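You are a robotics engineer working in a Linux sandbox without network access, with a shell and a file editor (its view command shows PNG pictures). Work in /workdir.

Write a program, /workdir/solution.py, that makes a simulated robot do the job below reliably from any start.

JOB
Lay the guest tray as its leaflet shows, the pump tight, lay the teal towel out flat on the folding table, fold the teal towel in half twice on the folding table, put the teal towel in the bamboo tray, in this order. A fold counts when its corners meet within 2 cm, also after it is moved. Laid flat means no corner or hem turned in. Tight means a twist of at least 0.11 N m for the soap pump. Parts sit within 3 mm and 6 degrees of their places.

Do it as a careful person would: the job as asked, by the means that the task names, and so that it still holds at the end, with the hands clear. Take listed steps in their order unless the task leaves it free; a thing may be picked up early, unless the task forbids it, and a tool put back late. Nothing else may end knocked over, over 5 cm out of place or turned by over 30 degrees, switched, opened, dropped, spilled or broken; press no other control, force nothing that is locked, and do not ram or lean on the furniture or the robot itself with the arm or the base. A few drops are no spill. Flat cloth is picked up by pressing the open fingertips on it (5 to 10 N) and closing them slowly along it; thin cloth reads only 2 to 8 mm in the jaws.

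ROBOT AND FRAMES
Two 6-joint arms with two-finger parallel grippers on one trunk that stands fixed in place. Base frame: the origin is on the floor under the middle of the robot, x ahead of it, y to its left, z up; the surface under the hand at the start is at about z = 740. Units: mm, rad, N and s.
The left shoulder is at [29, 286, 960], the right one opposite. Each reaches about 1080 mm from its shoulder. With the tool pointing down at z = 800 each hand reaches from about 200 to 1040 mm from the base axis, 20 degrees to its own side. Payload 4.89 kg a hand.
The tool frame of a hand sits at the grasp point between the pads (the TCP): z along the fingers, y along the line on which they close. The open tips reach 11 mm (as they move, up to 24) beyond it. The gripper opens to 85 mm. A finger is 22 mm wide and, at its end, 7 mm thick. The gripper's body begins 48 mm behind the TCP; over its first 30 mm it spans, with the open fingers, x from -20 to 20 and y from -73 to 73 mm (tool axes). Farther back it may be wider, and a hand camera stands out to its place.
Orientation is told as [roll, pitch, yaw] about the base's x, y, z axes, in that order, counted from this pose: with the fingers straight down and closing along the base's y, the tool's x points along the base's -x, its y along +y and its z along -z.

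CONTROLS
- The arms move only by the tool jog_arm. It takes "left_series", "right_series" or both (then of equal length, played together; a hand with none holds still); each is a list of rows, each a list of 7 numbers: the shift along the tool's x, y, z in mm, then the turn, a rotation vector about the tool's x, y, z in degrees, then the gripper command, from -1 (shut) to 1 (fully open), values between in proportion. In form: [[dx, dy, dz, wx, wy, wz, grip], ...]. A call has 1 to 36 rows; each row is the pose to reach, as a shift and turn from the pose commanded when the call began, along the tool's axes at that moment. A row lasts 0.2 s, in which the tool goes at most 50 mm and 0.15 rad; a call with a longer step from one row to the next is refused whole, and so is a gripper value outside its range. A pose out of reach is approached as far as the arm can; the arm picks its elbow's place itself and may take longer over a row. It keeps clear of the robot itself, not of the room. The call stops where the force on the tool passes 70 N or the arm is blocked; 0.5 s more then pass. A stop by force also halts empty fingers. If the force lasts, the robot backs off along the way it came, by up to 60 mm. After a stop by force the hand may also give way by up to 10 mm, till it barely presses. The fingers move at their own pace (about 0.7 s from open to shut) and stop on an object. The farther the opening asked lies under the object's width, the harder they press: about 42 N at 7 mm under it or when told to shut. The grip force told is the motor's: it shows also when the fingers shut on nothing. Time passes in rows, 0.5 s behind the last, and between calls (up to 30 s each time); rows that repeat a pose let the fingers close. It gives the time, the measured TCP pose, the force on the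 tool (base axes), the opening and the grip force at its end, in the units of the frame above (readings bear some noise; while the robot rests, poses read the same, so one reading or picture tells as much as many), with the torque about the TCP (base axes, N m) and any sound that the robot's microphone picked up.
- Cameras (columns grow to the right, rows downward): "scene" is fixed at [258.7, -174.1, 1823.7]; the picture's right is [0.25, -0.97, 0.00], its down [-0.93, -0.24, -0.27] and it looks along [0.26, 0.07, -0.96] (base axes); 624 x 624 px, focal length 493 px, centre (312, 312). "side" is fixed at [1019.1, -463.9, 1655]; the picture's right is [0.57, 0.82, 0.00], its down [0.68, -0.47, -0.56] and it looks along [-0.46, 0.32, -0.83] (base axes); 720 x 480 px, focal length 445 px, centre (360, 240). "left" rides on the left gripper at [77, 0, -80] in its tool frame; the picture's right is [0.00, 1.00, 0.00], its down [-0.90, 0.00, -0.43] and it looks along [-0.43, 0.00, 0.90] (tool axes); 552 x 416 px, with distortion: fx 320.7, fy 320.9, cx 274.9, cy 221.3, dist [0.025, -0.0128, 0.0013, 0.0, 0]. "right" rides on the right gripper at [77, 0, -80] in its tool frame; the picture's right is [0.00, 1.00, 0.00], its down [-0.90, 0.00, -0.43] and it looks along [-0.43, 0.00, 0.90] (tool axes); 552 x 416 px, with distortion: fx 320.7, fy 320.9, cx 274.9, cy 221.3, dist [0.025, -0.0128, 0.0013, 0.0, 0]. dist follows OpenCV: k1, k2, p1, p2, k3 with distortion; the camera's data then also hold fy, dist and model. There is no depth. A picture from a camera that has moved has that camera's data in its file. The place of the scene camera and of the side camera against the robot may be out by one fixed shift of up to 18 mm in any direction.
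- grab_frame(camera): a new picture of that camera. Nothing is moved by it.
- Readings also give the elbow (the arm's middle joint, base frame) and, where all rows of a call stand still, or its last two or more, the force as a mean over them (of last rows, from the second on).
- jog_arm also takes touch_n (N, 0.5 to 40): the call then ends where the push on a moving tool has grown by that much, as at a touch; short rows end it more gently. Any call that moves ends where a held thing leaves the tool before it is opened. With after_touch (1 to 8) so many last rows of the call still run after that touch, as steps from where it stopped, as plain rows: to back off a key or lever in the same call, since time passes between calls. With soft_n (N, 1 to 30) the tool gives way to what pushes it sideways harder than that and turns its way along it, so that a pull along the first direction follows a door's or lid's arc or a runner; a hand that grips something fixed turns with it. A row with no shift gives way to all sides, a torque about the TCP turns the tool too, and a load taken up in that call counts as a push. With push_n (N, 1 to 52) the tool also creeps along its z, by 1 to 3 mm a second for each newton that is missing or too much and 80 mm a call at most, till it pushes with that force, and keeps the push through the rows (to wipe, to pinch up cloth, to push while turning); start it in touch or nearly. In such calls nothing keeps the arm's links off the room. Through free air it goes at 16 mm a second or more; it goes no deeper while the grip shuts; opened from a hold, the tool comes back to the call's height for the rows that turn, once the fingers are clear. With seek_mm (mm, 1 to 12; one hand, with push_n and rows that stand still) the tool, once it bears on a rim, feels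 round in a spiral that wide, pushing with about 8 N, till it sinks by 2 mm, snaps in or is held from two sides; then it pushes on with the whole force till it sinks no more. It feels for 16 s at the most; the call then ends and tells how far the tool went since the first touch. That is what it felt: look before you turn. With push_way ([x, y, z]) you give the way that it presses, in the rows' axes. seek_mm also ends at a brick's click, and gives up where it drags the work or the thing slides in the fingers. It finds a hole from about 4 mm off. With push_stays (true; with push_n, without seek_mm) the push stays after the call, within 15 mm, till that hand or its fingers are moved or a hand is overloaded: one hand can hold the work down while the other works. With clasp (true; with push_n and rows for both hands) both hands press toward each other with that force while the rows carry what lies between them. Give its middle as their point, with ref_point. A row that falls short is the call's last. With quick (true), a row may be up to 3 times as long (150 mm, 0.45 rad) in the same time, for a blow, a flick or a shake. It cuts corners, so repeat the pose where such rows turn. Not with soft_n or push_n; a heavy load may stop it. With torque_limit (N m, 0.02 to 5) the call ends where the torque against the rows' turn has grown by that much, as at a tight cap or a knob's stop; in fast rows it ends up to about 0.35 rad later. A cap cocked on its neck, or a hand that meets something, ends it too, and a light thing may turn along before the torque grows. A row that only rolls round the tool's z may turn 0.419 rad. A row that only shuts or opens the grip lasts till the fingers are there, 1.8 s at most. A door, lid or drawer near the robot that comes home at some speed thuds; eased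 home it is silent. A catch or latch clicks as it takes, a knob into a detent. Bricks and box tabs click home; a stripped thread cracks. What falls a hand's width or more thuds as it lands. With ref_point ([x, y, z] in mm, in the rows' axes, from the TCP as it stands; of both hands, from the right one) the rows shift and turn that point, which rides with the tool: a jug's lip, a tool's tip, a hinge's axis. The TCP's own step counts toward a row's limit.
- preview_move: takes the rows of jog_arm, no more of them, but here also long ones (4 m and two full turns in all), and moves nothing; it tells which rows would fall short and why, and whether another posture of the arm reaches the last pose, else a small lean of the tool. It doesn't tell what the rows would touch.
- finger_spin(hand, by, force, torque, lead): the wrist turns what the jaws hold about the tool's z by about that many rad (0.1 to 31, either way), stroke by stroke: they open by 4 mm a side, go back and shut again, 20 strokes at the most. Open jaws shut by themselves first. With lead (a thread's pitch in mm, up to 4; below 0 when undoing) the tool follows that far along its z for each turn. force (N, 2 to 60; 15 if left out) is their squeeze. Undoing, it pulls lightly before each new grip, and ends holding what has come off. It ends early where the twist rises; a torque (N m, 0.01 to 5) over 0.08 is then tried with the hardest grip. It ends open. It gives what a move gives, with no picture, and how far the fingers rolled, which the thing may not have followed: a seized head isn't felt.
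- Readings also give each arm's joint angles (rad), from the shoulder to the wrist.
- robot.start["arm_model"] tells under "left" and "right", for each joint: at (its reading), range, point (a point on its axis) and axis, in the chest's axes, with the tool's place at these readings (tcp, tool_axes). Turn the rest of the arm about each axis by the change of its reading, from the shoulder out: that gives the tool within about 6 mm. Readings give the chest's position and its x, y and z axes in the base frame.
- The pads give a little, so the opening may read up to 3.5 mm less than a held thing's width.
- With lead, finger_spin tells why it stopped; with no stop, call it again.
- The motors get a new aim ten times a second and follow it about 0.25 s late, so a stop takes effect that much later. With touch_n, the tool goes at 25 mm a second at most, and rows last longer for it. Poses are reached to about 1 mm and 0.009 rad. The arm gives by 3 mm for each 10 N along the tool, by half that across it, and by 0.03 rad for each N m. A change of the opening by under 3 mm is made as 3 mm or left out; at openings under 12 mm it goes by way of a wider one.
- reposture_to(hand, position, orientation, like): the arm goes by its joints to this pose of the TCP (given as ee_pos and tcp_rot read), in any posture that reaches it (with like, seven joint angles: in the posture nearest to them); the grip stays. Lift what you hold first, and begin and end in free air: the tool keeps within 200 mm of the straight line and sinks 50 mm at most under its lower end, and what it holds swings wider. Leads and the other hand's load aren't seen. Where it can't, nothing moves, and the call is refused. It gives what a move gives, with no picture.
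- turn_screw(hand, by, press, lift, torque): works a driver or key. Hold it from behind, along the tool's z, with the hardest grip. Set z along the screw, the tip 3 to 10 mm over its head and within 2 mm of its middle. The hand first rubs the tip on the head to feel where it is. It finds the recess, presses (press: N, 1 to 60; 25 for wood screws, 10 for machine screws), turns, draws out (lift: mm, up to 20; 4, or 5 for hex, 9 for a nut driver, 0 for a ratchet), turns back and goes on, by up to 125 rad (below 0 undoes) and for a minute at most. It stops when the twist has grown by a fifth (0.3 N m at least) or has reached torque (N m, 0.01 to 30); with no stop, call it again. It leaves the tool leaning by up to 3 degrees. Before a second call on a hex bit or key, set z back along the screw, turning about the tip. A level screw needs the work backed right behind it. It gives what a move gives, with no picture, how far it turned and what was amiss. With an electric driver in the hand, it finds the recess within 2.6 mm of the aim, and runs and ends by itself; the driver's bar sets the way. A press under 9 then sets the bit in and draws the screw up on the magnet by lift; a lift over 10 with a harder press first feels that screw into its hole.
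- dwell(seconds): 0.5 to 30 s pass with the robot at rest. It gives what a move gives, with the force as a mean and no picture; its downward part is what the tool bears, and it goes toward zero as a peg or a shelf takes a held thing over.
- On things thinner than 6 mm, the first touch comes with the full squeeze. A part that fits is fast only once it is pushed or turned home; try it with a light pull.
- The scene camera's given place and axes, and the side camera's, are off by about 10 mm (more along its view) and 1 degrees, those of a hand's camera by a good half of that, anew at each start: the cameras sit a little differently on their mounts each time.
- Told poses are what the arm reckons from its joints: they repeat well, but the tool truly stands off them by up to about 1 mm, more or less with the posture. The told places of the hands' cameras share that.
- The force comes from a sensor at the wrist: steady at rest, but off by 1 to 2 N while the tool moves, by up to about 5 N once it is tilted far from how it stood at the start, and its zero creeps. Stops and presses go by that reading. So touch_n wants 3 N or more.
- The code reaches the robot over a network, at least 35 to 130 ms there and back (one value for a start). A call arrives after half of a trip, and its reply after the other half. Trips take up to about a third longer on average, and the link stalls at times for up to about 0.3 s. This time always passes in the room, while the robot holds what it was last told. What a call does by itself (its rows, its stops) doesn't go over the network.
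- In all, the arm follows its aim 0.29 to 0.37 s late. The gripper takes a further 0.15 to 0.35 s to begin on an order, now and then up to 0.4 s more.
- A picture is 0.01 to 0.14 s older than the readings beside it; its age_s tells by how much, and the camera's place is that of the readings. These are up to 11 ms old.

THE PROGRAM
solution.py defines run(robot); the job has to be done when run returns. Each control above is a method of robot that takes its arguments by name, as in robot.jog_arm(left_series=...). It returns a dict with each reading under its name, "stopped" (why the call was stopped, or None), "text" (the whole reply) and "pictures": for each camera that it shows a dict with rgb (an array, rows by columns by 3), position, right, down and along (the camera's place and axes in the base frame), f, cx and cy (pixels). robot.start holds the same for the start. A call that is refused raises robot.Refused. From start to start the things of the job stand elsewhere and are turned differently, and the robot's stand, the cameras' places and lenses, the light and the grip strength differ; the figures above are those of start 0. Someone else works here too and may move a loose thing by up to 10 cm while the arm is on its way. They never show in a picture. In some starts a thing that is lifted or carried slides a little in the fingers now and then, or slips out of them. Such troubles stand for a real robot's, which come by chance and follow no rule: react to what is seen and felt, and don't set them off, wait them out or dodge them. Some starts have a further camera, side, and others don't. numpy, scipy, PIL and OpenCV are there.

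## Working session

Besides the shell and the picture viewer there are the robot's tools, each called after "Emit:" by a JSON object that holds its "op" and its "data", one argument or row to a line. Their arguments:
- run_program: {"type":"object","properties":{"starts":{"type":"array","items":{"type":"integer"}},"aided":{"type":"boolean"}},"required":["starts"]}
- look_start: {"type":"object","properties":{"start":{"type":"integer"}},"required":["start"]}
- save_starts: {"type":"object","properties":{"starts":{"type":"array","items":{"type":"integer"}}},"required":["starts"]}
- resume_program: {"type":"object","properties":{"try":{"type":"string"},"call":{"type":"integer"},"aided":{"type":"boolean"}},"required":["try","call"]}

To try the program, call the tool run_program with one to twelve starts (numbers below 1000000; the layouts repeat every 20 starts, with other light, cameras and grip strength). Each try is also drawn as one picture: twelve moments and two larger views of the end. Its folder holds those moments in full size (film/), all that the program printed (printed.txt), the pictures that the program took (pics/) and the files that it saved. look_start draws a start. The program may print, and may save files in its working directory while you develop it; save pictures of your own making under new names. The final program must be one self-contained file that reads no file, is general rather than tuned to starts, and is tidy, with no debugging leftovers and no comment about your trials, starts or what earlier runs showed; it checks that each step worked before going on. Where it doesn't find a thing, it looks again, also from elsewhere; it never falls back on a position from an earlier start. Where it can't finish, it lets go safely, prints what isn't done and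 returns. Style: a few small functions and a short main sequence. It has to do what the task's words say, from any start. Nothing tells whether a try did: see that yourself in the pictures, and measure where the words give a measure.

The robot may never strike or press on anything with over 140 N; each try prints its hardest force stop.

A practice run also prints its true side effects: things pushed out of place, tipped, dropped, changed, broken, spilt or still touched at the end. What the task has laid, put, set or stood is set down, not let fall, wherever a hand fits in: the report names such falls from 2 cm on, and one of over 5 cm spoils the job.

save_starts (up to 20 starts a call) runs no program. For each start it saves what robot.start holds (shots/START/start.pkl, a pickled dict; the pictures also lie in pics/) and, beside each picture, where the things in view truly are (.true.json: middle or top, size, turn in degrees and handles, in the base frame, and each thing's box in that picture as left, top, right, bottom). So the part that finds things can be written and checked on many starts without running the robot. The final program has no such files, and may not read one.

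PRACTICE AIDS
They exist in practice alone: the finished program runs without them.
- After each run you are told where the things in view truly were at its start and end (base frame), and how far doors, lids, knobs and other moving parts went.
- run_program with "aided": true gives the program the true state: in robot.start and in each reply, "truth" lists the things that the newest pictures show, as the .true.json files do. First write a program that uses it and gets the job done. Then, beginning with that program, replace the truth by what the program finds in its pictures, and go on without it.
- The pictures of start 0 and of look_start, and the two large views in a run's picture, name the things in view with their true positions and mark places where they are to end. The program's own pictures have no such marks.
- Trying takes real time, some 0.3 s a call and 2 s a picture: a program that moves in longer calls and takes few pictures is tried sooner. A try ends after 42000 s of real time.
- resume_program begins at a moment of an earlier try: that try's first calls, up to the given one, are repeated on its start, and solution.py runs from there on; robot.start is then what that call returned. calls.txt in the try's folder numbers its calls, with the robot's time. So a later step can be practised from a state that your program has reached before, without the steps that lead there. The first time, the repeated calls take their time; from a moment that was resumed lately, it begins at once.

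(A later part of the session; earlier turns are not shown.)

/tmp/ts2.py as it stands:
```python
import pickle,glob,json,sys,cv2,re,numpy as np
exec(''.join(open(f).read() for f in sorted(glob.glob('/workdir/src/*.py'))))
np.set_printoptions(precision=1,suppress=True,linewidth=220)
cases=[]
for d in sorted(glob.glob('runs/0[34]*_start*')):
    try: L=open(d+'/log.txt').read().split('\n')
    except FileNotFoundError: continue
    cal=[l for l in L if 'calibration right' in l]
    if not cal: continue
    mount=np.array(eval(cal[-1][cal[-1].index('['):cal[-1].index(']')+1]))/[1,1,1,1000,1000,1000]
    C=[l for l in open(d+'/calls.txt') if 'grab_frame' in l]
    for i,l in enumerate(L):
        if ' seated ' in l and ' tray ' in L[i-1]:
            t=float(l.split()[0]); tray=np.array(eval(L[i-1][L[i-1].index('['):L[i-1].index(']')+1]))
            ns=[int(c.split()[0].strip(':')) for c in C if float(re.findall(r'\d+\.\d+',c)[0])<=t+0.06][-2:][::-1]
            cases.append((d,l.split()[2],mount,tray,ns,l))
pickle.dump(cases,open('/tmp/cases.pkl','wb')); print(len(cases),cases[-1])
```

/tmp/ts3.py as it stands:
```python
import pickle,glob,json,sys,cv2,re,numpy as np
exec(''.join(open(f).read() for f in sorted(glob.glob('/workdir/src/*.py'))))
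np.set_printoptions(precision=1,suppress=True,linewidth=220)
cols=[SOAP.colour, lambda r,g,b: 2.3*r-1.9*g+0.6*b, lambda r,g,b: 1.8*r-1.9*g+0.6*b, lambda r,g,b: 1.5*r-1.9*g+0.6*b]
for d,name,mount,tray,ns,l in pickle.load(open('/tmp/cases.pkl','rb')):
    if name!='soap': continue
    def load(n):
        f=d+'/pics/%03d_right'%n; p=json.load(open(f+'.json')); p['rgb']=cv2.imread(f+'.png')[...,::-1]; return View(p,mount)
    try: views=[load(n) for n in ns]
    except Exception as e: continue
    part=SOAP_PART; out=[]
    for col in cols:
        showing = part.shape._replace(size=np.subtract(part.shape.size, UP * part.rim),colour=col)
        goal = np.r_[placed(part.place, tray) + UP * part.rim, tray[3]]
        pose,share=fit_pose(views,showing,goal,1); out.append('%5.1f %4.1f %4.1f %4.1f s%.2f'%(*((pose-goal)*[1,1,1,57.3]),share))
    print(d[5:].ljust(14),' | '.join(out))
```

```bash
cd /workdir; head -5 runs/043_start1001/calls.txt; grep -n "grab_frame" runs/043_start1001/calls.txt | tail -8; tail -3 runs/043_start1001/calls.txt; ls runs/043_start1001/pics | wc -l;  ls runs/043_start191/pics | wc -l; ls runs/043_start191/pics | tr '\n' ' ' | sed 's/[0-9]*_[a-z]*.json//g'; grep -n "grab_frame" runs/043_start191/calls.txt | tr '\n' ' '
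```

```text
1 2.2 s jog_arm
2 2.3 s grab_frame
3 2.4 s grab_frame
4 4.3 s jog_arm
5 4.4 s grab_frame
608:608 1125.7 s grab_frame
610:610 1130.0 s grab_frame
612:612 1134.3 s grab_frame
614:614 1136.5 s grab_frame
620:620 1143.7 s grab_frame
621:621 1143.8 s grab_frame
623:623 1145.9 s grab_frame
624:624 1145.9 s grab_frame
624 1145.9 s grab_frame
625 1148.6 s jog_arm
626 1151.2 s jog_arm
344
168
 000_left.png  000_right.png  000_scene.png  000_side.png  002_left.png  003_right.png  006_left.png  007_right.png  011_right.png  014_right.png  016_right.png  019_right.png  021_right.png  025_left.png  028_left.png  030_left.png  033_left.png  035_left.png  039_right.png  042_right.png  044_right.png  047_right.png  068_right.png  071_right.png  073_right.png  076_right.png  080_left.png  082_left.png  085_left.png  089_right.png  091_right.png  094_right.png  114_right.png  122_right.png  125_right.png  137_right.png  143_right.png  149_right.png  158_right.png  163_right.png  165_right.png  167_right.png  169_right.png  172_right.png  174_right.png  176_right.png  178_right.png  180_right.png  194_right.png  196_right.png  199_right.png  201_right.png  203_right.png  205_right.png  207_right.png  209_right.png  233_right.png  235_right.png  238_right.png  240_right.png  242_left.png  243_right.png  245_left.png  246_right.png  248_left.png  249_right.png  264_left.png  265_right.png  280_left.png  281_right.png  288_left.png  289_right.png  294_left.png  295_right.png  302_right.png  307_right.png  309_left.png  310_right.png  313_right.png  316_right.png  325_right.png  328_right.png  330_right.png  332_right.png 2:2 2.9 s grab_frame 3:3 2.9 s grab_frame 5:5 5.8 s grab_frame 6:6 5.8 s grab_frame 9:9 14.1 s grab_frame 11:11 17.6 s grab_frame 13:13 19.8 s grab_frame 15:15 23.3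 s grab_frame 17:17 25.3 s grab_frame 20:20 32.9 s grab_frame 22:22 36.6 s grab_frame 24:24 38.6 s grab_frame 26:26 42.1 s grab_frame 28:28 44.3 s grab_frame 31:31 51.8 s grab_frame 33:33 56.0 s grab_frame 35:35 60.8 s grab_frame 37:37 62.9 s grab_frame 54:54 93.3 s grab_frame 56:56 97.5 s grab_frame 58:58 102.3 s grab_frame 60:60 104.4 s grab_frame 63:63 110.5 s grab_frame 65:65 113.7 s grab_frame 67:67 118.7 s grab_frame 70:70 127.2 s grab_frame 72:72 130.3 s grab_frame 74:74 135.3 s grab_frame 92:92 160.6 s grab_frame 99:99 169.6 s grab_frame 101:101 173.6 s grab_frame 111:111 194.0 s grab_frame 116:116 210.9 s grab_frame 121:121 226.9 s grab_frame 129:129 243.7 s grab_frame 133:133 248.4 s grab_frame 135:135 252.6 s grab_frame 137:137 257.4 s grab_frame 139:139 260.6 s grab_frame 141:141 265.6 s grab_frame 143:143 268.3 s grab_frame 145:145 272.5 s grab_frame 147:147 277.3 s grab_frame 149:149 279.5 s grab_frame 161:161 307.3 s grab_frame 163:163 311.5 s grab_frame 165:165 316.3 s grab_frame 167:167 318.6 s grab_frame 169:169 320.8 s grab_frame 171:171 325.0 s grab_frame 173:173 329.8 s grab_frame 175:175 332.0 s grab_frame 197:197 368.3 s grab_frame 199:199 372.4 s grab_frame 201:201 377.2 s grab_frame 203:203 379.4 s grab_frame 205:205 382.3 s grab_frame 206:206 382.5 s grab_frame 208:208 384.3 s grab_frame 209:209 384.4 s grab_frame 211:211 388.7 s grab_frame 212:212 388.8 s grab_frame 225:225 434.3 s grab_frame 226:226 434.4 s grab_frame 239:239 478.9 s grab_frame 240:240 479.1 s grab_frame 246:246 500.4 s grab_frame 247:247 500.5 s grab_frame 252:252 514.1 s grab_frame 253:253 514.2 s grab_frame 259:259 533.7 s grab_frame 264:264 541.5 s grab_frame 266:266 545.8 s grab_frame 267:267 545.9 s grab_frame 270:270 553.6 s grab_frame 272:272 557.8 s grab_frame 281:281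 584.5 s grab_frame 283:283 588.7 s grab_frame 285:285 592.9 s grab_frame 287:287 594.5 s grab_frame 
```

```bash
cd /workdir; python3 - <<'E'
s=open('/tmp/ts2.py').read()
s=s.replace("ns=[int(c.split()[0].strip(':')) for c in C if float(re.findall(r'\\d+\\.\\d+',c)[0])<=t+0.06][-2:][::-1]",
"P=sorted([p[:-4] for p in glob.glob(d+'/pics/*.png') if '/000_' not in p],key=lambda p:int(p.split('/')[-1].split('_')[0])); ns=[p for p,c in zip(P,C) if float(c.split()[1])<=t+0.16][-2:][::-1]")
open('/tmp/ts2.py','w').write(s)
s=open('/tmp/ts3.py').read().replace("f=d+'/pics/%03d_right'%n","f=n"); open('/tmp/ts3.py','w').write(s)
E
python3 /tmp/ts2.py; python3 /tmp/ts3.py
```

```text
200 ('runs/043_start4', 'soap', array([-1.4, -0.6,  3. ,  0. , -0. ,  0. ]), array([ 551.6, -265.4,  740. ,   -0.1]), ['runs/043_start4/pics/394_right', 'runs/043_start4/pics/392_right'], ' 652.6 seated soap [-0.36, 0.3, 0.91, -0.25] 0.83')
035_start60      0.5 -1.3  0.8 -0.2 s0.83 |   0.5 -1.3  0.1 -0.1 s0.83 |   0.5 -1.3  0.3 -0.1 s0.83 |   0.5 -1.3  0.5 -0.2 s0.83
035_start61      0.0 -0.4  1.0  0.4 s0.83 |   0.0 -0.3  0.6  0.3 s0.83 |   0.0 -0.3  0.8  0.3 s0.83 |  -0.0 -0.3  0.9  0.4 s0.83
035_start62     -1.8 -0.1  1.1 -0.1 s0.83 |  -1.3 -0.0  0.8 -0.3 s0.83 |  -1.3 -0.1  0.8 -0.2 s0.83 |  -1.4 -0.1  0.8 -0.1 s0.83
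035_start63     -3.7  1.2  6.7 -0.0 s0.75 |  -0.1  0.3  1.5 -0.1 s0.83 |  -0.2  0.3  1.9 -0.2 s0.83 |   0.2  0.2  1.4 -0.1 s0.74
035_start63      1.2  1.6  1.2  0.1 s0.66 |   0.9  1.7  1.0  0.1 s0.83 |   0.8  1.7  1.3  0.1 s0.83 |   0.6  1.7  1.9  0.0 s0.83
035_start65     -0.7  0.1  0.7  0.6 s0.83 |  -0.7  0.1  0.9  0.6 s0.83 |  -0.7  0.1  0.8  0.6 s0.83 |  -0.7  0.1  0.7  0.6 s0.83
035_start67     -0.2 -0.0  1.3 -0.4 s0.83 |  -0.1 -0.1  1.0 -0.3 s0.83 |  -0.2 -0.0  1.0 -0.3 s0.83 |  -0.2 -0.0  1.2 -0.3 s0.83
035_start68     -1.3  1.4 -0.4  0.2 s0.83 |  -1.2  1.4 -0.3  0.5 s0.83 |  -1.2  1.4 -0.4  0.4 s0.83 |  -1.2  1.4 -0.4  0.3 s0.83
035_start69     -0.5 -0.0  1.1  0.2 s0.83 |   0.0  0.1  0.1  0.3 s0.83 |  -0.0  0.1  0.3  0.3 s0.83 |  -0.1  0.0  0.5  0.3 s0.83
035_start70     -1.8 -0.2  1.4  0.8 s0.83 |  -1.3 -0.2  0.2  0.8 s0.83 |  -1.4 -0.2  0.4  0.8 s0.83 |  -1.5 -0.2  0.8  0.8 s0.83
035_start73     -0.2 -0.6  0.7 -1.1 s0.77 |  -0.3 -0.6  0.4 -1.2 s0.83 |  -0.3 -0.6  0.5 -1.2 s0.83 |  -0.3 -0.6  0.6 -1.2 s0.83
035_start77      0.5  1.5  0.8  0.7 s0.84 |   0.7  1.4  0.0  0.7 s0.83 |   0.7  1.4  0.2  0.7 s0.83 |   0.7  1.4  0.3  0.7 s0.84
036_start120    -1.3 -1.4  0.8  0.3 s0.83 |  -1.2 -1.4  0.4  0.3 s0.83 |  -1.2 -1.4  0.5  0.3 s0.83 |  -1.2 -1.4  0.6  0.3 s0.83
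036_start122    -0.8  1.1  0.3  0.2 s0.83 |  -0.8  1.0  0.1  0.2 s0.83 |  -0.8  1.0  0.1  0.2 s0.83 |  -0.8  1.0  0.2  0.2 s0.83
036_start123    -1.7 -0.2  0.5 -2.0 s0.77 |  -1.2 -0.4 -2.7 -1.6 s0.83 |  -1.3 -0.4 -2.2 -1.7 s0.83 |  -1.4 -0.3 -1.3 -1.8 s0.83
036_start127    -0.2  0.3  0.3  0.3 s0.83 |  -0.2  0.3  0.1  0.2 s0.83 |  -0.2  0.3  0.2  0.2 s0.83 |  -0.2  0.3  0.3  0.3 s0.83
036_start128    -1.1 -0.1 -0.0 -0.6 s0.78 |  -0.7 -0.1 -0.7 -0.2 s0.83 |  -0.8 -0.1 -0.5 -0.4 s0.83 |  -1.0 -0.1 -0.3 -0.6 s0.83
036_start131    -0.6 -0.3  0.6  0.4 s0.83 |  -0.6 -0.1  0.5  0.4 s0.83 |  -0.6 -0.1  0.5  0.4 s0.83 |  -0.6 -0.2  0.5  0.4 s0.83
036_start135     0.7  0.9 -0.2 -0.0 s0.66 |   0.3  0.8 -0.5 -0.1 s0.83 |   0.3  0.8 -0.3 -0.1 s0.83 |   0.2  0.8  0.2 -0.1 s0.83
036_start136    -0.4 -1.7 -0.2 -0.7 s0.83 |  -0.4 -1.7  0.1 -0.5 s0.83 |  -0.4 -1.6  0.0 -0.5 s0.83 |  -0.4 -1.7 -0.1 -0.6 s0.83
036_start138     0.7  1.3 -0.1  0.1 s0.67 |   0.4  1.3 -0.0 -0.1 s0.83 |   0.4  1.3  0.2 -0.1 s0.83 |   0.3  1.3  0.5 -0.1 s0.83
038_start122    -0.0  0.1 -0.1  0.5 s0.82 |  -0.1  0.1 -0.3  0.5 s0.83 |  -0.1  0.1 -0.2  0.5 s0.83 |  -0.1  0.1 -0.1  0.6 s0.83
038_start129     0.5  0.6 -0.1 -0.0 s0.83 |   0.5  0.6 -0.4 -0.1 s0.83 |   0.5  0.6 -0.3 -0.1 s0.83 |   0.5  0.6 -0.3 -0.1 s0.83
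038_start132    -1.1 -0.2  5.8  0.1 s0.83 |  -1.1 -0.0  5.4  0.1 s0.82 |  -1.1 -0.1  5.5  0.1 s0.83 |  -1.1 -0.1  5.6  0.1 s0.83
038_start138     0.4 -0.5  5.5 -0.7 s0.71 |   0.2 -0.4  5.2 -0.6 s0.83 |   0.3 -0.5  5.3 -0.6 s0.78 |   0.4 -0.5  5.3 -0.7 s0.76
038_start140     0.2  0.6  1.1  0.7 s0.83 |   0.4  0.5  0.4  0.6 s0.83 |   0.4  0.5  0.5  0.6 s0.83 |   0.3  0.6  0.7  0.6 s0.83
038_start141     0.7  0.3  0.9 -0.2 s0.66 |   0.5  0.2  0.7 -0.4 s0.83 |   0.5  0.3  0.9 -0.4 s0.83 |   0.4  0.3  1.1 -0.4 s0.83
038_start144    -0.2  0.0  1.2  0.6 s0.83 |  -0.3  0.0 -2.4  0.5 s0.84 |  -0.2 -0.1  0.9  0.6 s0.83 |  -0.2 -0.1  1.0  0.6 s0.83
038_start146     0.3 -0.2  5.7  0.5 s0.84 |   0.4 -0.5  5.5  0.5 s0.84 |   0.4 -0.4  5.5  0.5 s0.84 |   0.3 -0.2  5.6  0.5 s0.84
038_start147    -0.0 -0.8  0.0 -0.1 s0.84 |   0.0 -0.7 -0.2 -0.2 s0.84 |   0.0 -0.7 -0.1 -0.2 s0.84 |   0.0 -0.7 -0.1 -0.2 s0.84
038_start151    -0.5 -0.1  5.1  0.8 s0.84 |  -0.4 -0.4  5.2  0.8 s0.81 |  -0.5 -0.2  5.1  0.8 s0.84 |  -0.5 -0.1  5.0  0.8 s0.84
038_start155     0.4  0.3  0.9  0.8 s0.83 |   0.4  0.2  0.4  0.8 s0.83 |   0.4  0.3  0.5  0.8 s0.83 |   0.4  0.3  0.7  0.8 s0.83
038_start157    -0.8  0.1  3.3 -0.3 s0.83 |  -0.5  0.1  1.8 -0.2 s0.83 |  -0.5  0.1  2.1 -0.2 s0.83 |  -0.6  0.1  2.5 -0.3 s0.83
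040_start200    -0.2  0.1  0.2 -0.2 s0.83 |  -0.2  0.1  0.1 -0.3 s0.83 |  -0.2  0.1  0.2 -0.3 s0.83 |  -0.2  0.1  0.2 -0.3 s0.83
040_start201     0.8  0.1  0.6  0.3 s0.67 |   0.6  0.2  0.2  0.1 s0.83 |   0.6  0.2  0.3  0.1 s0.83 |   0.7  0.1  0.4  0.2 s0.81
040_start202     0.4  0.3  0.7  0.7 s0.73 |   0.3  0.3  0.4  0.6 s0.83 |   0.3  0.3  0.6  0.6 s0.83 |   0.3  0.3  0.7  0.6 s0.83
040_start203    -0.0  0.3  0.4  0.1 s0.83 |  -0.1  0.2  0.1  0.2 s0.83 |  -0.1  0.2  0.2  0.1 s0.83 |  -0.0  0.3  0.3  0.1 s0.83
040_start204     0.0  0.1 -0.1 -0.5 s0.67 |  -0.5  0.4  0.4 -0.5 s0.83 |  -0.6  0.4  0.7 -0.5 s0.83 |  -0.7  0.5  1.1 -0.4 s0.80
040_start205    -1.2  0.9  0.5  0.4 s0.83 |  -0.7  0.9  0.2 -0.1 s0.83 |  -0.8  0.9  0.2 -0.0 s0.83 |  -0.9  0.9  0.3  0.1 s0.83
040_start206    -1.6 -1.0  0.7  0.5 s0.84 |  -1.3 -0.9  0.6  0.7 s0.83 |  -1.3 -0.9  0.5  0.7 s0.83 |  -1.3 -0.9  0.4  0.7 s0.83
040_start207    -0.3 -1.0  1.0  0.4 s0.83 |  -0.0 -0.8  0.2  0.6 s0.84 |  -0.0 -0.8  0.3  0.5 s0.84 |  -0.1 -0.9  0.5  0.5 s0.84
040_start208     1.5 -0.9  0.9  0.1 s0.78 |   1.0 -0.8 -1.9 -0.1 s0.84 |   1.2 -0.9  1.0  0.0 s0.83 |   1.3 -0.9  1.0  0.1 s0.83
040_start209    -1.0  0.6  1.0  0.8 s0.83 |  -0.9  0.5  0.5  0.6 s0.83 |  -0.9  0.5  0.6  0.6 s0.83 |  -1.0  0.6  0.8  0.7 s0.83
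040_start210    -0.4  0.2  1.1 -0.1 s0.83 |  -0.3  0.2  0.4 -0.1 s0.83 |  -0.3  0.2  0.6 -0.1 s0.83 |  -0.4  0.2  0.8 -0.2 s0.83
040_start216     0.3  0.3  1.1  0.5 s0.83 |   0.2  0.2 -1.8  0.5 s0.84 |   0.2  0.2 -1.7  0.5 s0.84 |   0.4  0.3  1.0  0.5 s0.83
043_start1001   -3.7 -0.5  6.8 -0.4 s0.70 |   0.1 -0.6  1.8  0.1 s0.83 |   0.2 -0.6  2.0 -0.0 s0.83 |   0.4 -0.5  1.8 -0.4 s0.66
043_start1001   -3.9  1.1  9.0  0.3 s0.69 |   0.2  0.3  1.8  0.3 s0.83 |   0.2  0.3  2.0  0.2 s0.83 |   0.5  0.3  1.8  0.0 s0.66
043_start1001   -4.0 -0.3  6.2  0.0 s0.66 |  -0.2 -0.5  1.8  0.0 s0.83 |  -0.2 -0.5  2.0 -0.1 s0.82 |   0.0 -0.5  1.9 -0.1 s0.66
043_start1001   -3.4  0.1  6.4 -0.3 s0.66 |   0.4 -0.1  1.6  0.1 s0.83 |   0.4 -0.1  1.8  0.1 s0.83 |   0.6 -0.1  1.9  0.1 s0.66
043_start1001   -3.6  1.6  5.2 -0.1 s0.69 |  -0.2  1.4  1.8 -0.1 s0.83 |  -0.2  1.4  1.8 -0.2 s0.82 |   0.0  1.5  1.5 -0.2 s0.66
043_start138    -0.2 -0.0  0.1 -0.3 s0.66 |  -0.6  0.1  0.4 -0.2 s0.83 |  -0.7  0.1  0.6 -0.2 s0.83 |  -0.6  0.1  0.6 -0.2 s0.79
043_start172    -0.1  0.6 -1.0  0.3 s0.73 |  -0.3  0.6 -0.3  0.6 s0.83 |  -0.3  0.6 -0.4  0.4 s0.83 |  -0.3  0.5 -0.5  0.4 s0.83
043_start186     1.2 -0.2 -0.4 -0.2 s0.86 |   1.3 -0.1 -0.9 -0.1 s0.83 |   1.3 -0.1 -0.6 -0.2 s0.86 |   1.2 -0.2 -0.4 -0.2 s0.86
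043_start191    -0.8  1.0  1.1  0.2 s0.83 |  -0.8  0.9 -1.7  0.3 s0.84 |  -0.8  0.9 -1.6  0.3 s0.84 |  -0.7  1.0  1.0  0.3 s0.83
043_start193    -0.3  0.2 -0.5 -0.4 s0.68 |  -0.6  0.3  0.5 -0.1 s0.83 |  -0.6  0.3  0.4 -0.2 s0.83 |  -0.6  0.3  0.1 -0.2 s0.83
043_start194     1.0  0.1  0.7  0.7 s0.77 |   0.8  0.1  0.6  0.8 s0.83 |   0.7  0.1  0.8  0.8 s0.83 |   0.6  0.1  1.0  0.8 s0.83
043_start195     1.0  1.6  1.3  0.3 s0.83 |   0.8  1.5  0.9  0.4 s0.83 |   0.8  1.5  1.1  0.4 s0.83 |   0.8  1.6  1.3  0.4 s0.83
043_start197    -1.0 -0.0  0.4  0.5 s0.83 |  -1.0 -0.0  0.6  0.5 s0.83 |  -1.0 -0.0  0.6  0.5 s0.83 |  -1.0 -0.0  0.6  0.5 s0.83
043_start198    -0.4  0.0  0.8 -0.3 s0.81 |  -0.4  0.0  0.3 -0.4 s0.83 |  -0.4  0.0  0.4 -0.4 s0.83 |  -0.5  0.0  0.6 -0.4 s0.83
043_start199    -0.6 -0.4  0.6  1.3 s0.83 |  -0.6 -0.4  0.1  1.1 s0.83 |  -0.6 -0.4  0.3  1.1 s0.83 |  -0.6 -0.4  0.4  1.2 s0.83
043_start4      -0.4  0.2  0.9 -0.3 s0.83 |  -0.4  0.1  0.5 -0.3 s0.83 |  -0.4  0.2  0.6 -0.3 s0.83 |  -0.4  0.2  0.7 -0.3 s0.83
```

```bash
cd /workdir; ls runs/038_start132; grep -E "seated|inserted" runs/038_start132/log.txt runs/038_start146/log.txt runs/038_start157/log.txt; grep -h "seated dish" runs/04*/log.txt | cut -c1-80 | head -40;  grep -h "seated bottle" runs/04*/log.txt | cut -c1-80 | head -50
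```

```text
calls.txt
film
film.png
log.txt
pics
printed.txt
solution.py
views.pkl
runs/038_start132/log.txt: 112.9 inserted bottle [0.22, 0.38, 0.4]
runs/038_start132/log.txt: 135.0 seated bottle [-0.24, 0.08, 0.88, -0.11] 0.76
runs/038_start132/log.txt: 643.6 inserted dish [-0.43, 0.08, 14.6]
runs/038_start132/log.txt: 668.9 seated dish [0.03, -1.01, -0.21, 0.26] 1.0
runs/038_start132/log.txt: 745.9 inserted soap [-0.21, 0.1, 5.4]
runs/038_start132/log.txt: 764.4 seated soap [-1.16, 0.16, 5.77, 0.29] 0.83
runs/038_start146/log.txt: 170.5 inserted bottle [-0.02, -0.06, 0.7]
runs/038_start146/log.txt: 188.8 seated bottle [0.75, -0.37, 0.76, -0.75] 0.68
runs/038_start146/log.txt: 726.9 inserted dish [-0.03, 0.04, 1.0]
runs/038_start146/log.txt: 745.1 seated dish [0.51, -0.89, 0.4, 0.18] 0.97
runs/038_start146/log.txt: 867.4 inserted soap [0.06, -0.56, 6.8]
runs/038_start146/log.txt: 885.7 seated soap [0.27, 0.03, 5.69, 0.6] 0.84
runs/038_start157/log.txt: 146.8 inserted bottle [-0.55, -0.37, 1.4]
runs/038_start157/log.txt: 164.7 seated bottle [-0.39, -0.13, -0.23, -0.93] 0.75
runs/038_start157/log.txt: 651.3 inserted dish [0.23, -0.09, 1.4]
runs/038_start157/log.txt: 669.2 seated dish [-0.34, -0.07, 1.95, 0.06] 0.96
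runs/038_start157/log.txt: 744.5 inserted soap [0.11, -0.29, 1.6]
runs/038_start157/log.txt: 762.4 seated soap [-0.88, -0.0, 3.31, -0.38] 0.83
 762.0 seated dish [-0.59, 0.11, 0.59, 0.24] 1.0
1130.8 seated dish [0.43, -0.21, 0.33, 0.02] 1.0
 546.9 seated dish [-0.17, -0.54, 0.48, 0.58] 1.0
 937.9 seated dish [-0.43, -0.75, 0.36, 0.11] 1.0
 363.7 seated dish [-0.54, 0.51, 0.81, -0.06] 0.98
 865.1 seated dish [-0.38, -0.34, 0.3, -0.21] 1.0
1259.7 seated dish [-0.95, -0.61, 0.08, 0.87] 1.0
 575.9 seated dish [-0.06, 0.24, 0.19, 0.65] 0.99
 325.6 seated dish [0.24, 0.18, 1.21, -0.11] 0.99
 626.5 seated dish [-0.14, -0.37, 0.5, 0.74] 0.97
 431.4 seated dish [0.06, 0.55, 0.87, -0.23] 1.0
 481.5 seated dish [0.01, 0.51, 1.16, 0.12] 1.0
 504.3 seated dish [0.12, 0.52, 1.35, 0.13] 1.0
1028.7 seated dish [0.45, 0.44, 0.42, 0.17] 1.0
 677.9 seated dish [-0.01, -0.01, 0.31, 0.22] 1.0
1298.4 seated dish [-0.88, -0.78, 0.68, 0.24] 1.0
 318.6 seated dish [-0.84, 0.01, 0.73, -0.04] 1.0
 746.9 seated dish [-0.19, 0.26, 0.63, 0.04] 1.0
 537.1 seated dish [-0.89, -0.45, 1.07, -0.55] 0.94
 862.4 seated dish [0.08, 0.2, 0.75, 1.05] 1.0
 616.6 seated dish [-0.36, 0.31, 0.33, 0.46] 0.99
 661.5 seated dish [-0.42, -0.74, 0.21, -0.05] 1.0
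 951.6 seated dish [-0.54, -0.3, 0.84, 0.13] 1.0
 552.2 seated dish [-0.24, 0.5, 0.44, -0.47] 1.0
 114.4 seated bottle [-0.41, -0.52, 1.31, 0.25] 0.84
 145.0 seated bottle [1.22, -0.2, 0.85, 0.1] 0.76
 113.5 seated bottle [0.14, -0.69, 0.95, -0.14] 0.79
  99.8 seated bottle [0.3, -0.27, 0.29, 0.4] 0.84
 115.4 seated bottle [-0.1, -0.51, 0.22, -0.33] 0.84
 102.1 seated bottle [0.17, -0.37, 1.17, -0.3] 0.7
 126.6 seated bottle [0.29, 0.88, 0.73, -0.64] 0.68
 119.4 seated bottle [0.4, 0.33, 0.69, 0.33] 0.76
 101.4 seated bottle [0.88, 0.19, 1.96, -0.13] 0.82
 108.2 seated bottle [0.71, 0.72, 0.89, 0.16] 0.83
 132.4 seated bottle [-0.23, 0.91, 0.63, 0.07] 0.77
 120.9 seated bottle [-0.18, -0.98, 1.11, -0.9] 0.79
 147.3 seated bottle [-0.38, -0.3, 0.88, 0.09] 0.81
 139.5 seated bottle [-0.44, 0.05, 0.55, -0.52] 0.84
 175.2 seated bottle [0.44, 0.22, 0.9, 0.93] 0.75
 110.3 seated bottle [-0.52, 0.41, -0.66, -0.5] 0.69
 104.0 seated bottle [0.87, -0.58, 1.24, -0.73] 0.73
 110.0 seated bottle [0.38, -0.79, 0.93, -0.3] 0.83
 128.8 seated bottle [-0.12, -0.3, 1.57, 0.1] 0.7
 143.8 seated bottle [-0.48, -0.22, 0.34, -0.8] 0.76
 134.2 seated bottle [0.72, 0.31, 0.33, 0.8] 0.7
 118.4 seated bottle [-0.27, -0.62, 2.06, -0.45] 0.83
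 126.6 seated bottle [0.78, 0.19, 1.77, 0.75] 0.78
 337.1 seated bottle [0.75, -0.52, 0.97, -0.39] 0.77
 147.6 seated bottle [0.9, -0.66, 1.64, 0.06] 0.82
 109.5 seated bottle [0.09, 0.67, 1.58, 0.7] 0.84
 151.8 seated bottle [0.21, 0.11, 1.09, 0.84] 0.7
 133.3 seated bottle [0.26, 0.24, 0.7, 0.42] 0.7
 104.4 seated bottle [0.51, 0.54, 0.81, -0.91] 0.69
 143.6 seated bottle [-1.06, -0.09, 1.14, -0.36] 0.78
 152.6 seated bottle [0.44, -0.4, 1.28, 0.16] 0.77
 143.8 seated bottle [0.88, 0.62, 1.46, -0.81] 0.7
 101.7 seated bottle [-0.71, -0.16, 1.38, -0.41] 0.79
 130.8 seated bottle [0.0, -0.19, 0.75, -0.15] 0.82
 109.0 seated bottle [-0.08, -0.18, 0.36, 1.11] 0.76
 128.7 seated bottle [-0.36, -0.25, 0.86, -0.62] 0.76
```

```bash
cd /workdir; grep -n "SOAP_PART =\|pose\[2\] < goal" runs/038_start132/solution.py; cat runs/038_start132/printed.txt | tail; tail -12 runs/038_start132/log.txt | cut -c1-200; grep -h "inserted soap" runs/04*/log.txt | tr '\n' ' '; python3 - <<'E'
import pickle,cv2,numpy as np
ims=[]
for d,name,mount,tray,ns,l in pickle.load(open('/tmp/cases.pkl','rb')):
    if name=='soap' and d[5:] in ('038_start132','038_start146','038_start151','038_start147'):
        ims.append(np.vstack([cv2.resize(cv2.imread(n+'.png')[60:240,185:365],None,fx=2,fy=2) for n in ns]))
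cv2.imwrite('view/a.png',np.hstack(ims))
E
```

```text
713:SOAP_PART = Part(SOAP, (110.9, -42, 27), 5, 30)
806:    return share > 0.5 and norm(pose[:2] - goal[:2]) < 2.5 and pose[2] < goal[2] + 6 and abs(pose[3] - goal[3]) < 0.08
 668.9 result dish True
   truth guest soap [457.0, 361.0, 755.0] yaw 3.0 tilt 0 [744.0, 766.0]
 675.4 locate soap right (38, 64, 22) [456.4, 359.98, 744.59, 0.06] 1.0
 699.0 fumbled
   truth guest soap [463.0, 336.0, 755.0] yaw -50.0 tilt 0 [744.0, 766.0]
 715.6 tray [608.64, -303.04, 740.0, 0.41] 0.93
   truth guest soap [463.0, 336.0, 755.0] yaw -50.0 tilt 0 [744.0, 766.0]
 722.8 locate soap right (38, 64, 22) [462.75, 335.48, 744.54, -0.86] 1.0
 745.9 inserted soap [-0.21, 0.1, 5.4]
 757.4 tray [608.54, -302.88, 740.0, 0.41] 0.94
 764.4 seated soap [-1.16, 0.16, 5.77, 0.29] 0.83
 764.4 result soap True
 802.0 inserted soap [0.55, 0.17, 1.0] 1206.1 inserted soap [0.22, -0.51, 1.3]  630.5 inserted soap [0.38, -0.09, 2.0]  981.5 inserted soap [0.74, 0.68, 1.5]  402.1 inserted soap [-0.05, -0.24, 1.1]  908.5 inserted soap [-0.34, 0.05, 2.2] 1298.2 inserted soap [0.03, 0.2, -0.3]  621.9 inserted soap [-0.06, -0.46, -0.3]  363.4 inserted soap [0.28, 0.19, 0.8]  669.0 inserted soap [0.21, -0.44, 1.1]  474.9 inserted soap [0.21, 0.86, 4.0]  519.9 inserted soap [0.02, -0.16, 1.1]  580.9 inserted soap [0.01, -0.44, 3.5]  644.4 inserted soap [0.23, 0.2, 0.9]  742.4 inserted soap [-0.02, -0.27, 4.4]  966.2 inserted soap [0.02, 0.57, 3.0] 1118.1 inserted soap [-0.21, 0.48, 1.6] 1065.5 inserted soap [-0.41, -0.05, 2.2]  734.1 inserted soap [0.8, -0.16, -0.2] 1335.0 inserted soap [0.95, 0.21, 0.4]  361.1 inserted soap [0.25, 0.19, 0.3]  780.2 inserted soap [-0.03, -0.27, 0.5]  575.6 inserted soap [0.02, -0.2, 1.3]  944.7 inserted soap [0.45, 0.29, 0.9]  656.0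 inserted soap [-0.58, 0.29, 0.2]  703.0 inserted soap [0.48, -0.35, 8.4] 1027.8 inserted soap [0.55, -0.22, 1.1]  635.0 inserted soap [0.35, 0.59, 0.9] 
```

View /workdir/view/a.png

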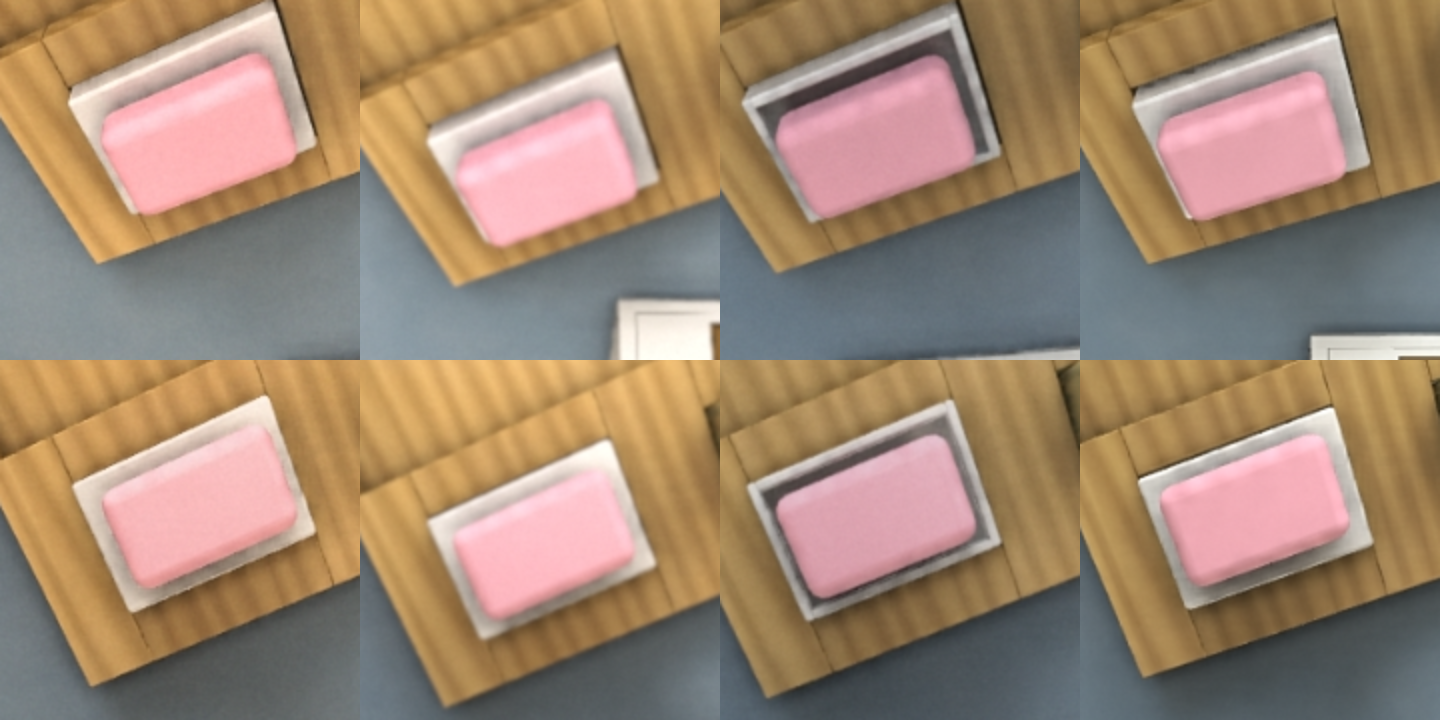

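```bash
cd /workdir; for r in 035 036 040 043; do for d in runs/${r}_start*; do awk -v d=${d#runs/} '/ locate /{last=$3} /left the tool/&&/lay_part/{print d, $1, "DROP", last} /locate/&&!/\(54, 80, 27\)|\(38, 64, 22\)|\(44, 44, 73\)/{print d,$0}' $d/log.txt; done; done | cut -c1-140
```

```text
035_start60   57.0 locate bottle right [571.87, 256.22, 744.89, 1.48] 0.76
035_start60  285.2 locate dish right [483.61, 228.15, 744.8, -0.08] 1.0
035_start60  341.7 locate soap right [406.97, 234.51, 744.8, -0.08] 1.0
035_start61   62.9 locate bottle left [673.79, 443.79, 743.96, 0.0] 0.91
035_start61   99.2 locate bottle right [602.74, 207.31, 740.23, -0.0] 0.81
035_start61  355.8 locate dish left [588.6, 408.52, 744.02, 0.01] 1.0
035_start61  388.9 locate dish right [602.7, 206.29, 740.85, 0.0] 1.0
035_start61  431.4 locate dish right [602.7, 206.29, 740.85, 0.0] 0.0
035_start61  450.2 locate dish right [505.88, 225.45, 740.8, -0.0] 1.0
035_start61  509.3 locate soap left [511.3, 408.02, 745.38, 0.01] 1.0
035_start61 521.0 DROP soap
035_start61  552.0 locate soap left [508.79, 407.09, 744.85, 0.13] 1.0
035_start61  590.6 locate soap right [614.95, 206.58, 740.87, 0.12] 1.0
035_start62   63.2 locate bottle left [566.3, 396.01, 744.3, 0.13] 0.91
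035_start62  297.8 locate dish right [485.59, 350.43, 743.97, 0.12] 1.0
035_start62  352.3 locate soap right [408.35, 341.0, 745.13, 0.12] 1.0
035_start63   57.7 locate bottle right [579.39, 249.19, 743.83, 1.61] 0.86
035_start63  401.9 locate dish right [494.87, 211.45, 744.62, 0.03] 1.0
035_start63  454.4 locate soap right [418.16, 209.24, 744.93, 0.03] 0.83
035_start63  518.6 locate soap right [650.16, -602.64, 769.85, -0.23] 1.0
035_start65   59.5 locate bottle right [515.96, 248.75, 743.81, 0.03] 0.9
035_start65  335.3 locate dish right [431.21, 212.2, 743.92, 0.03] 1.0
035_start65  393.4 locate soap right [353.97, 210.7, 744.8, 0.03] 1.0
035_start66   63.6 locate bottle left [471.15, 373.29, 744.63, 1.59] 0.8
035_start66  300.0 locate dish right [386.7, 337.17, 744.87, -0.0] 1.0
035_start66  362.1 locate soap right [309.33, 336.89, 745.76, 0.0] 1.0
035_start66  396.6 locate soap right [309.5, 336.92, 745.16, 0.0] 1.0
035_start66  432.2 locate soap right [309.6, 337.0, 745.2, -0.0] 1.0
035_start66  467.9 locate soap right [309.42, 336.98, 745.76, 0.0] 1.0
035_start66  499.5 locate soap right [309.66, 336.88, 744.9, 0.0] 1.0
035_start66  533.5 locate soap right [309.65, 337.0, 744.81, -0.0] 1.0
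035_start67   64.7 locate bottle left [617.89, 334.12, 744.49, 0.01] 0.88
035_start67  287.4 locate dish right [535.14, 298.96, 743.76, 0.02] 1.0
035_start67  342.9 locate soap right [457.46, 297.24, 745.22, 0.02] 1.0
035_start68   60.1 locate bottle right [521.69, 292.85, 744.37, 0.02] 0.69
035_start68  295.3 locate dish right [437.14, 256.77, 743.54, 0.01] 1.0
035_start68  356.7 locate soap right [359.95, 256.29, 743.79, 0.02] 1.0
035_start68 374.4 DROP soap
035_start68  403.8 locate soap right [352.08, 269.36, 747.84, -0.51] 0.94
035_start68  445.7 locate soap right [351.37, 269.72, 747.37, -0.51] 0.91
035_start68  486.1 locate soap right [438.03, 257.31, 742.8, -0.49] 1.0
035_start68  490.5 locate soap right [437.26, 256.71, 743.99, -0.49] 1.0
035_start69   61.8 locate bottle left [525.63, 402.4, 743.87, 1.53] 0.91
035_start69  543.8 locate dish right [439.14, 373.06, 744.36, -0.04] 1.0
035_start69  597.0 locate soap right [361.92, 376.65, 744.92, -0.04] 1.0
035_start70   61.7 locate bottle left [572.18, 417.06, 743.72, 1.56] 0.89
035_start70   92.8 locate bottle right [477.67, -121.88, 740.57, -0.01] 0.86
035_start70  355.7 locate dish left [486.43, 383.25, 744.14, -0.01] 0.97
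035_start70  393.1 locate dish right [478.07, -121.22, 740.43, -0.01] 1.0
035_start70  447.3 locate soap right [408.12, 384.28, 745.52, -0.0] 0.99
035_start73   63.5 locate bottle left [685.9, 296.7, 744.03, 1.59] 0.89
035_start73   95.2 locate bottle right [554.69, -135.79, 740.72, 0.02] 0.88
035_start73  441.9 locate dish right [601.38, 260.87, 743.27, 0.0] 1.0
035_start73  498.6 locate soap right [523.19, 260.09, 744.72, 0.0] 1.0
035_start77   95.3 locate bottle right [527.63, 333.78, 745.2, 1.44] 0.64
035_start77 106.4 DROP bottle
035_start77  136.5 locate bottle right [521.28, 333.0, 745.83, -0.05] 0.71
035_start77  402.3 locate dish right [441.82, 315.16, 744.49, -0.16] 1.0
035_start77  458.0 locate soap right [365.65, 327.39, 744.87, -0.16] 1.0
035_start77  504.7 locate soap right [430.08, 304.17, 744.11, -0.17] 1.0
035_start77  509.1 locate soap right [429.44, 303.55, 745.38, -0.17] 1.0
036_start120 1265.2 DROP dish
036_start120 1297.5 locate dish left (27, 80, 54) [499.98, 163.05, 709.25, 1.47, 0.15, -0.27] 0.39
036_start120 1309.6 locate dish right (27, 80, 54) [550.43, -21.78, 740.33, -0.78, -0.01, 0.0] 1.0
036_start120 1467.8 locate soap right (22, 64, 38) [402.31, 245.53, 744.38, 0.03, -0.01, -0.0] 1.0
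036_start120 1502.9 DROP soap
036_start120 1536.7 locate soap left (22, 64, 38) [500.1, -17.0, 741.07, -1.5, 0.02, -0.01] 1.0
036_start120 1547.8 locate soap right (22, 64, 38) [500.59, -16.97, 740.91, -1.48, 0.01, 0.02] 1.0
036_start122   94.5 locate bottle left (73, 44, 44) [543.93, 381.07, 741.49, -1.29, -0.03, 0.02] 0.7
036_start122  144.2 locate bottle left (73, 44, 44) [545.04, 382.28, 740.76, -1.29, -0.0, 0.05] 0.7
036_start122  192.2 locate bottle left (73, 44, 44) [545.11, 382.49, 741.16, -1.29, 0.0, 0.05] 0.7
036_start122  239.7 locate bottle left (73, 44, 44) [551.87, 384.1, 740.97, -1.29, -0.01, 0.24] 0.63
036_start123  101.2 locate bottle right (73, 44, 44) [634.94, 275.64, 751.08, -0.45, 0.14, -0.03] 0.84
036_start123  114.7 locate bottle left (73, 44, 44) [638.64, 284.06, 744.01, -0.39, 0.16, 0.11] 0.77
036_start123  162.2 locate bottle right (73, 44, 44) [497.83, -274.06, 738.36, 1.55, 0.0, -0.03] 0.79
036_start126   96.0 locate bottle left (73, 44, 44) [532.67, 350.67, 750.16, -0.8, 0.11, -0.09] 0.83
036_start126  101.7 locate bottle left (73, 44, 44) [535.74, 354.06, 744.94, -0.81, 0.1, -0.04] 0.67
036_start126  151.9 locate bottle right (73, 44, 44) [363.12, -67.27, 738.85, 1.55, 0.01, -0.05] 0.76
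036_start126 734.7 DROP dish
036_start128   88.7 locate bottle right (73, 44, 44) [511.08, 286.96, 739.45, -1.32, -0.01, 0.15] 0.72
036_start128  136.2 locate bottle left (73, 44, 44) [506.51, 286.16, 741.57, -1.31, -0.01, 0.06] 0.73
036_start128  183.1 locate bottle right (73, 44, 44) [511.7, 287.03, 739.75, -1.32, 0.0, 0.17] 0.7
036_start128  229.2 locate bottle right (73, 44, 44) [506.73, 286.6, 740.46, -1.32, 0.01, 0.05] 0.75
036_start129  126.2 locate bottle left (73, 44, 44) [492.35, 413.78, 756.31, -0.47, 0.15, -0.39] 0.8
036_start129  184.8 locate bottle left (73, 44, 44) [492.27, 417.77, 759.34, -0.46, 0.07, -0.3] 0.77
036_start129  955.0 locate soap right (22, 64, 38) [346.68, 375.16, 744.44, 0.33, 0.01, -0.0] 1.0
036_start129  966.0 locate soap left (22, 64, 38) [346.54, 374.83, 744.84, 0.32, -0.01, 0.01] 0.87
036_start129 1012.4 locate soap left (22, 64, 38) [346.78, 375.0, 744.27, 0.32, -0.01, 0.01] 1.0
036_start129 1058.7 locate soap left (22, 64, 38) [346.86, 374.81, 744.95, 0.31, -0.01, -0.01] 1.0
036_start129 1106.6 locate soap left (22, 64, 38) [346.85, 374.82, 744.59, 0.31, -0.01, -0.01] 1.0
036_start131   91.3 locate bottle right (73, 44, 44) [586.24, 316.49, 736.26, 1.44, 0.0, -0.12] 0.73
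036_start131  102.8 locate bottle left (73, 44, 44) [582.55, 309.55, 738.63, 1.45, 0.04, -0.03] 0.77
036_start131  236.3 locate bottle right (73, 44, 44) [569.31, -283.51, 757.48, -1.19, 0.0, 0.04] 0.72
036_start131  895.8 locate soap right (22, 64, 38) [395.61, 66.16, 740.5, 1.46, -0.02, 0.0] 1.0
036_start131  901.9 locate soap right (22, 64, 38) [394.86, 65.67, 741.12, 1.47, -0.0, -0.01] 1.0
036_start135   90.0 locate bottle left (73, 44, 44) [630.97, 437.62, 744.06, 0.04, 0.09, -0.0] 0.9
036_start135   95.2 locate bottle left (73, 44, 44) [628.11, 437.13, 746.69, 0.03, 0.17, -0.0] 0.89
036_start135  136.2 locate bottle right (73, 44, 44) [505.44, -89.62, 737.17, -1.57, -0.01, 0.06] 0.66
036_start135 839.1 DROP dish
036_start136   87.7 locate bottle right (73, 44, 44) [524.06, 355.13, 746.44, 1.01, 0.17, 0.01] 0.61
036_start136   98.5 locate bottle left (73, 44, 44) [529.12, 355.23, 746.41, 0.97, 0.18, -0.1] 0.83
036_start136 118.5 DROP bottle
036_start136  178.0 locate bottle left (73, 44, 44) [512.05, 348.08, 746.22, 0.96, 0.16, -0.12] 0.81
036_start136  744.3 locate dish right (27, 54, 80) [794.25, -144.2, 720.55, -1.72, -0.1, -0.51] 0.6
036_start138   92.7 locate bottle left (73, 44, 44) [617.87, 380.38, 741.15, 0.83, 0.02, -0.04] 0.86
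036_start138  143.3 locate bottle left (73, 44, 44) [618.94, 380.27, 741.83, 0.84, -0.02, -0.05] 0.84
036_start138  192.6 locate bottle left (73, 44, 44) [619.1, 379.0, 741.17, 0.83, -0.01, -0.04] 0.81
036_start138  243.4 locate bottle left (73, 44, 44) [619.23, 377.37, 740.92, 0.82, 0.01, -0.04] 0.82
040_start209 348.6 DROP dish
040_start209  376.6 locate dish right (27, 54, 80) [549.4, 327.59, 741.98, 1.46, 0.05, -0.29] 0.2
040_start209 553.5 DROP dish
043_start1001 803.5 DROP soap
043_start1001  911.1 locate soap left (22, 64, 38) [493.45, 265.86, 726.09, -0.07, 0.14, 0.01] 0.68
043_start1001 1012.4 locate soap right (22, 64, 38) [681.56, -160.17, 734.66, 1.8, 0.12, 0.32] 0.77
043_start172  695.2 locate soap left (22, 64, 38) [463.3, 363.02, 732.82, 0.06, 0.08, 0.01] 0.76
043_start195 770.3 DROP dish
043_start4  564.4 locate soap left (22, 38, 64) [803.68, 87.68, 758.71, -0.14, -0.19, 0.31] 0.47
```

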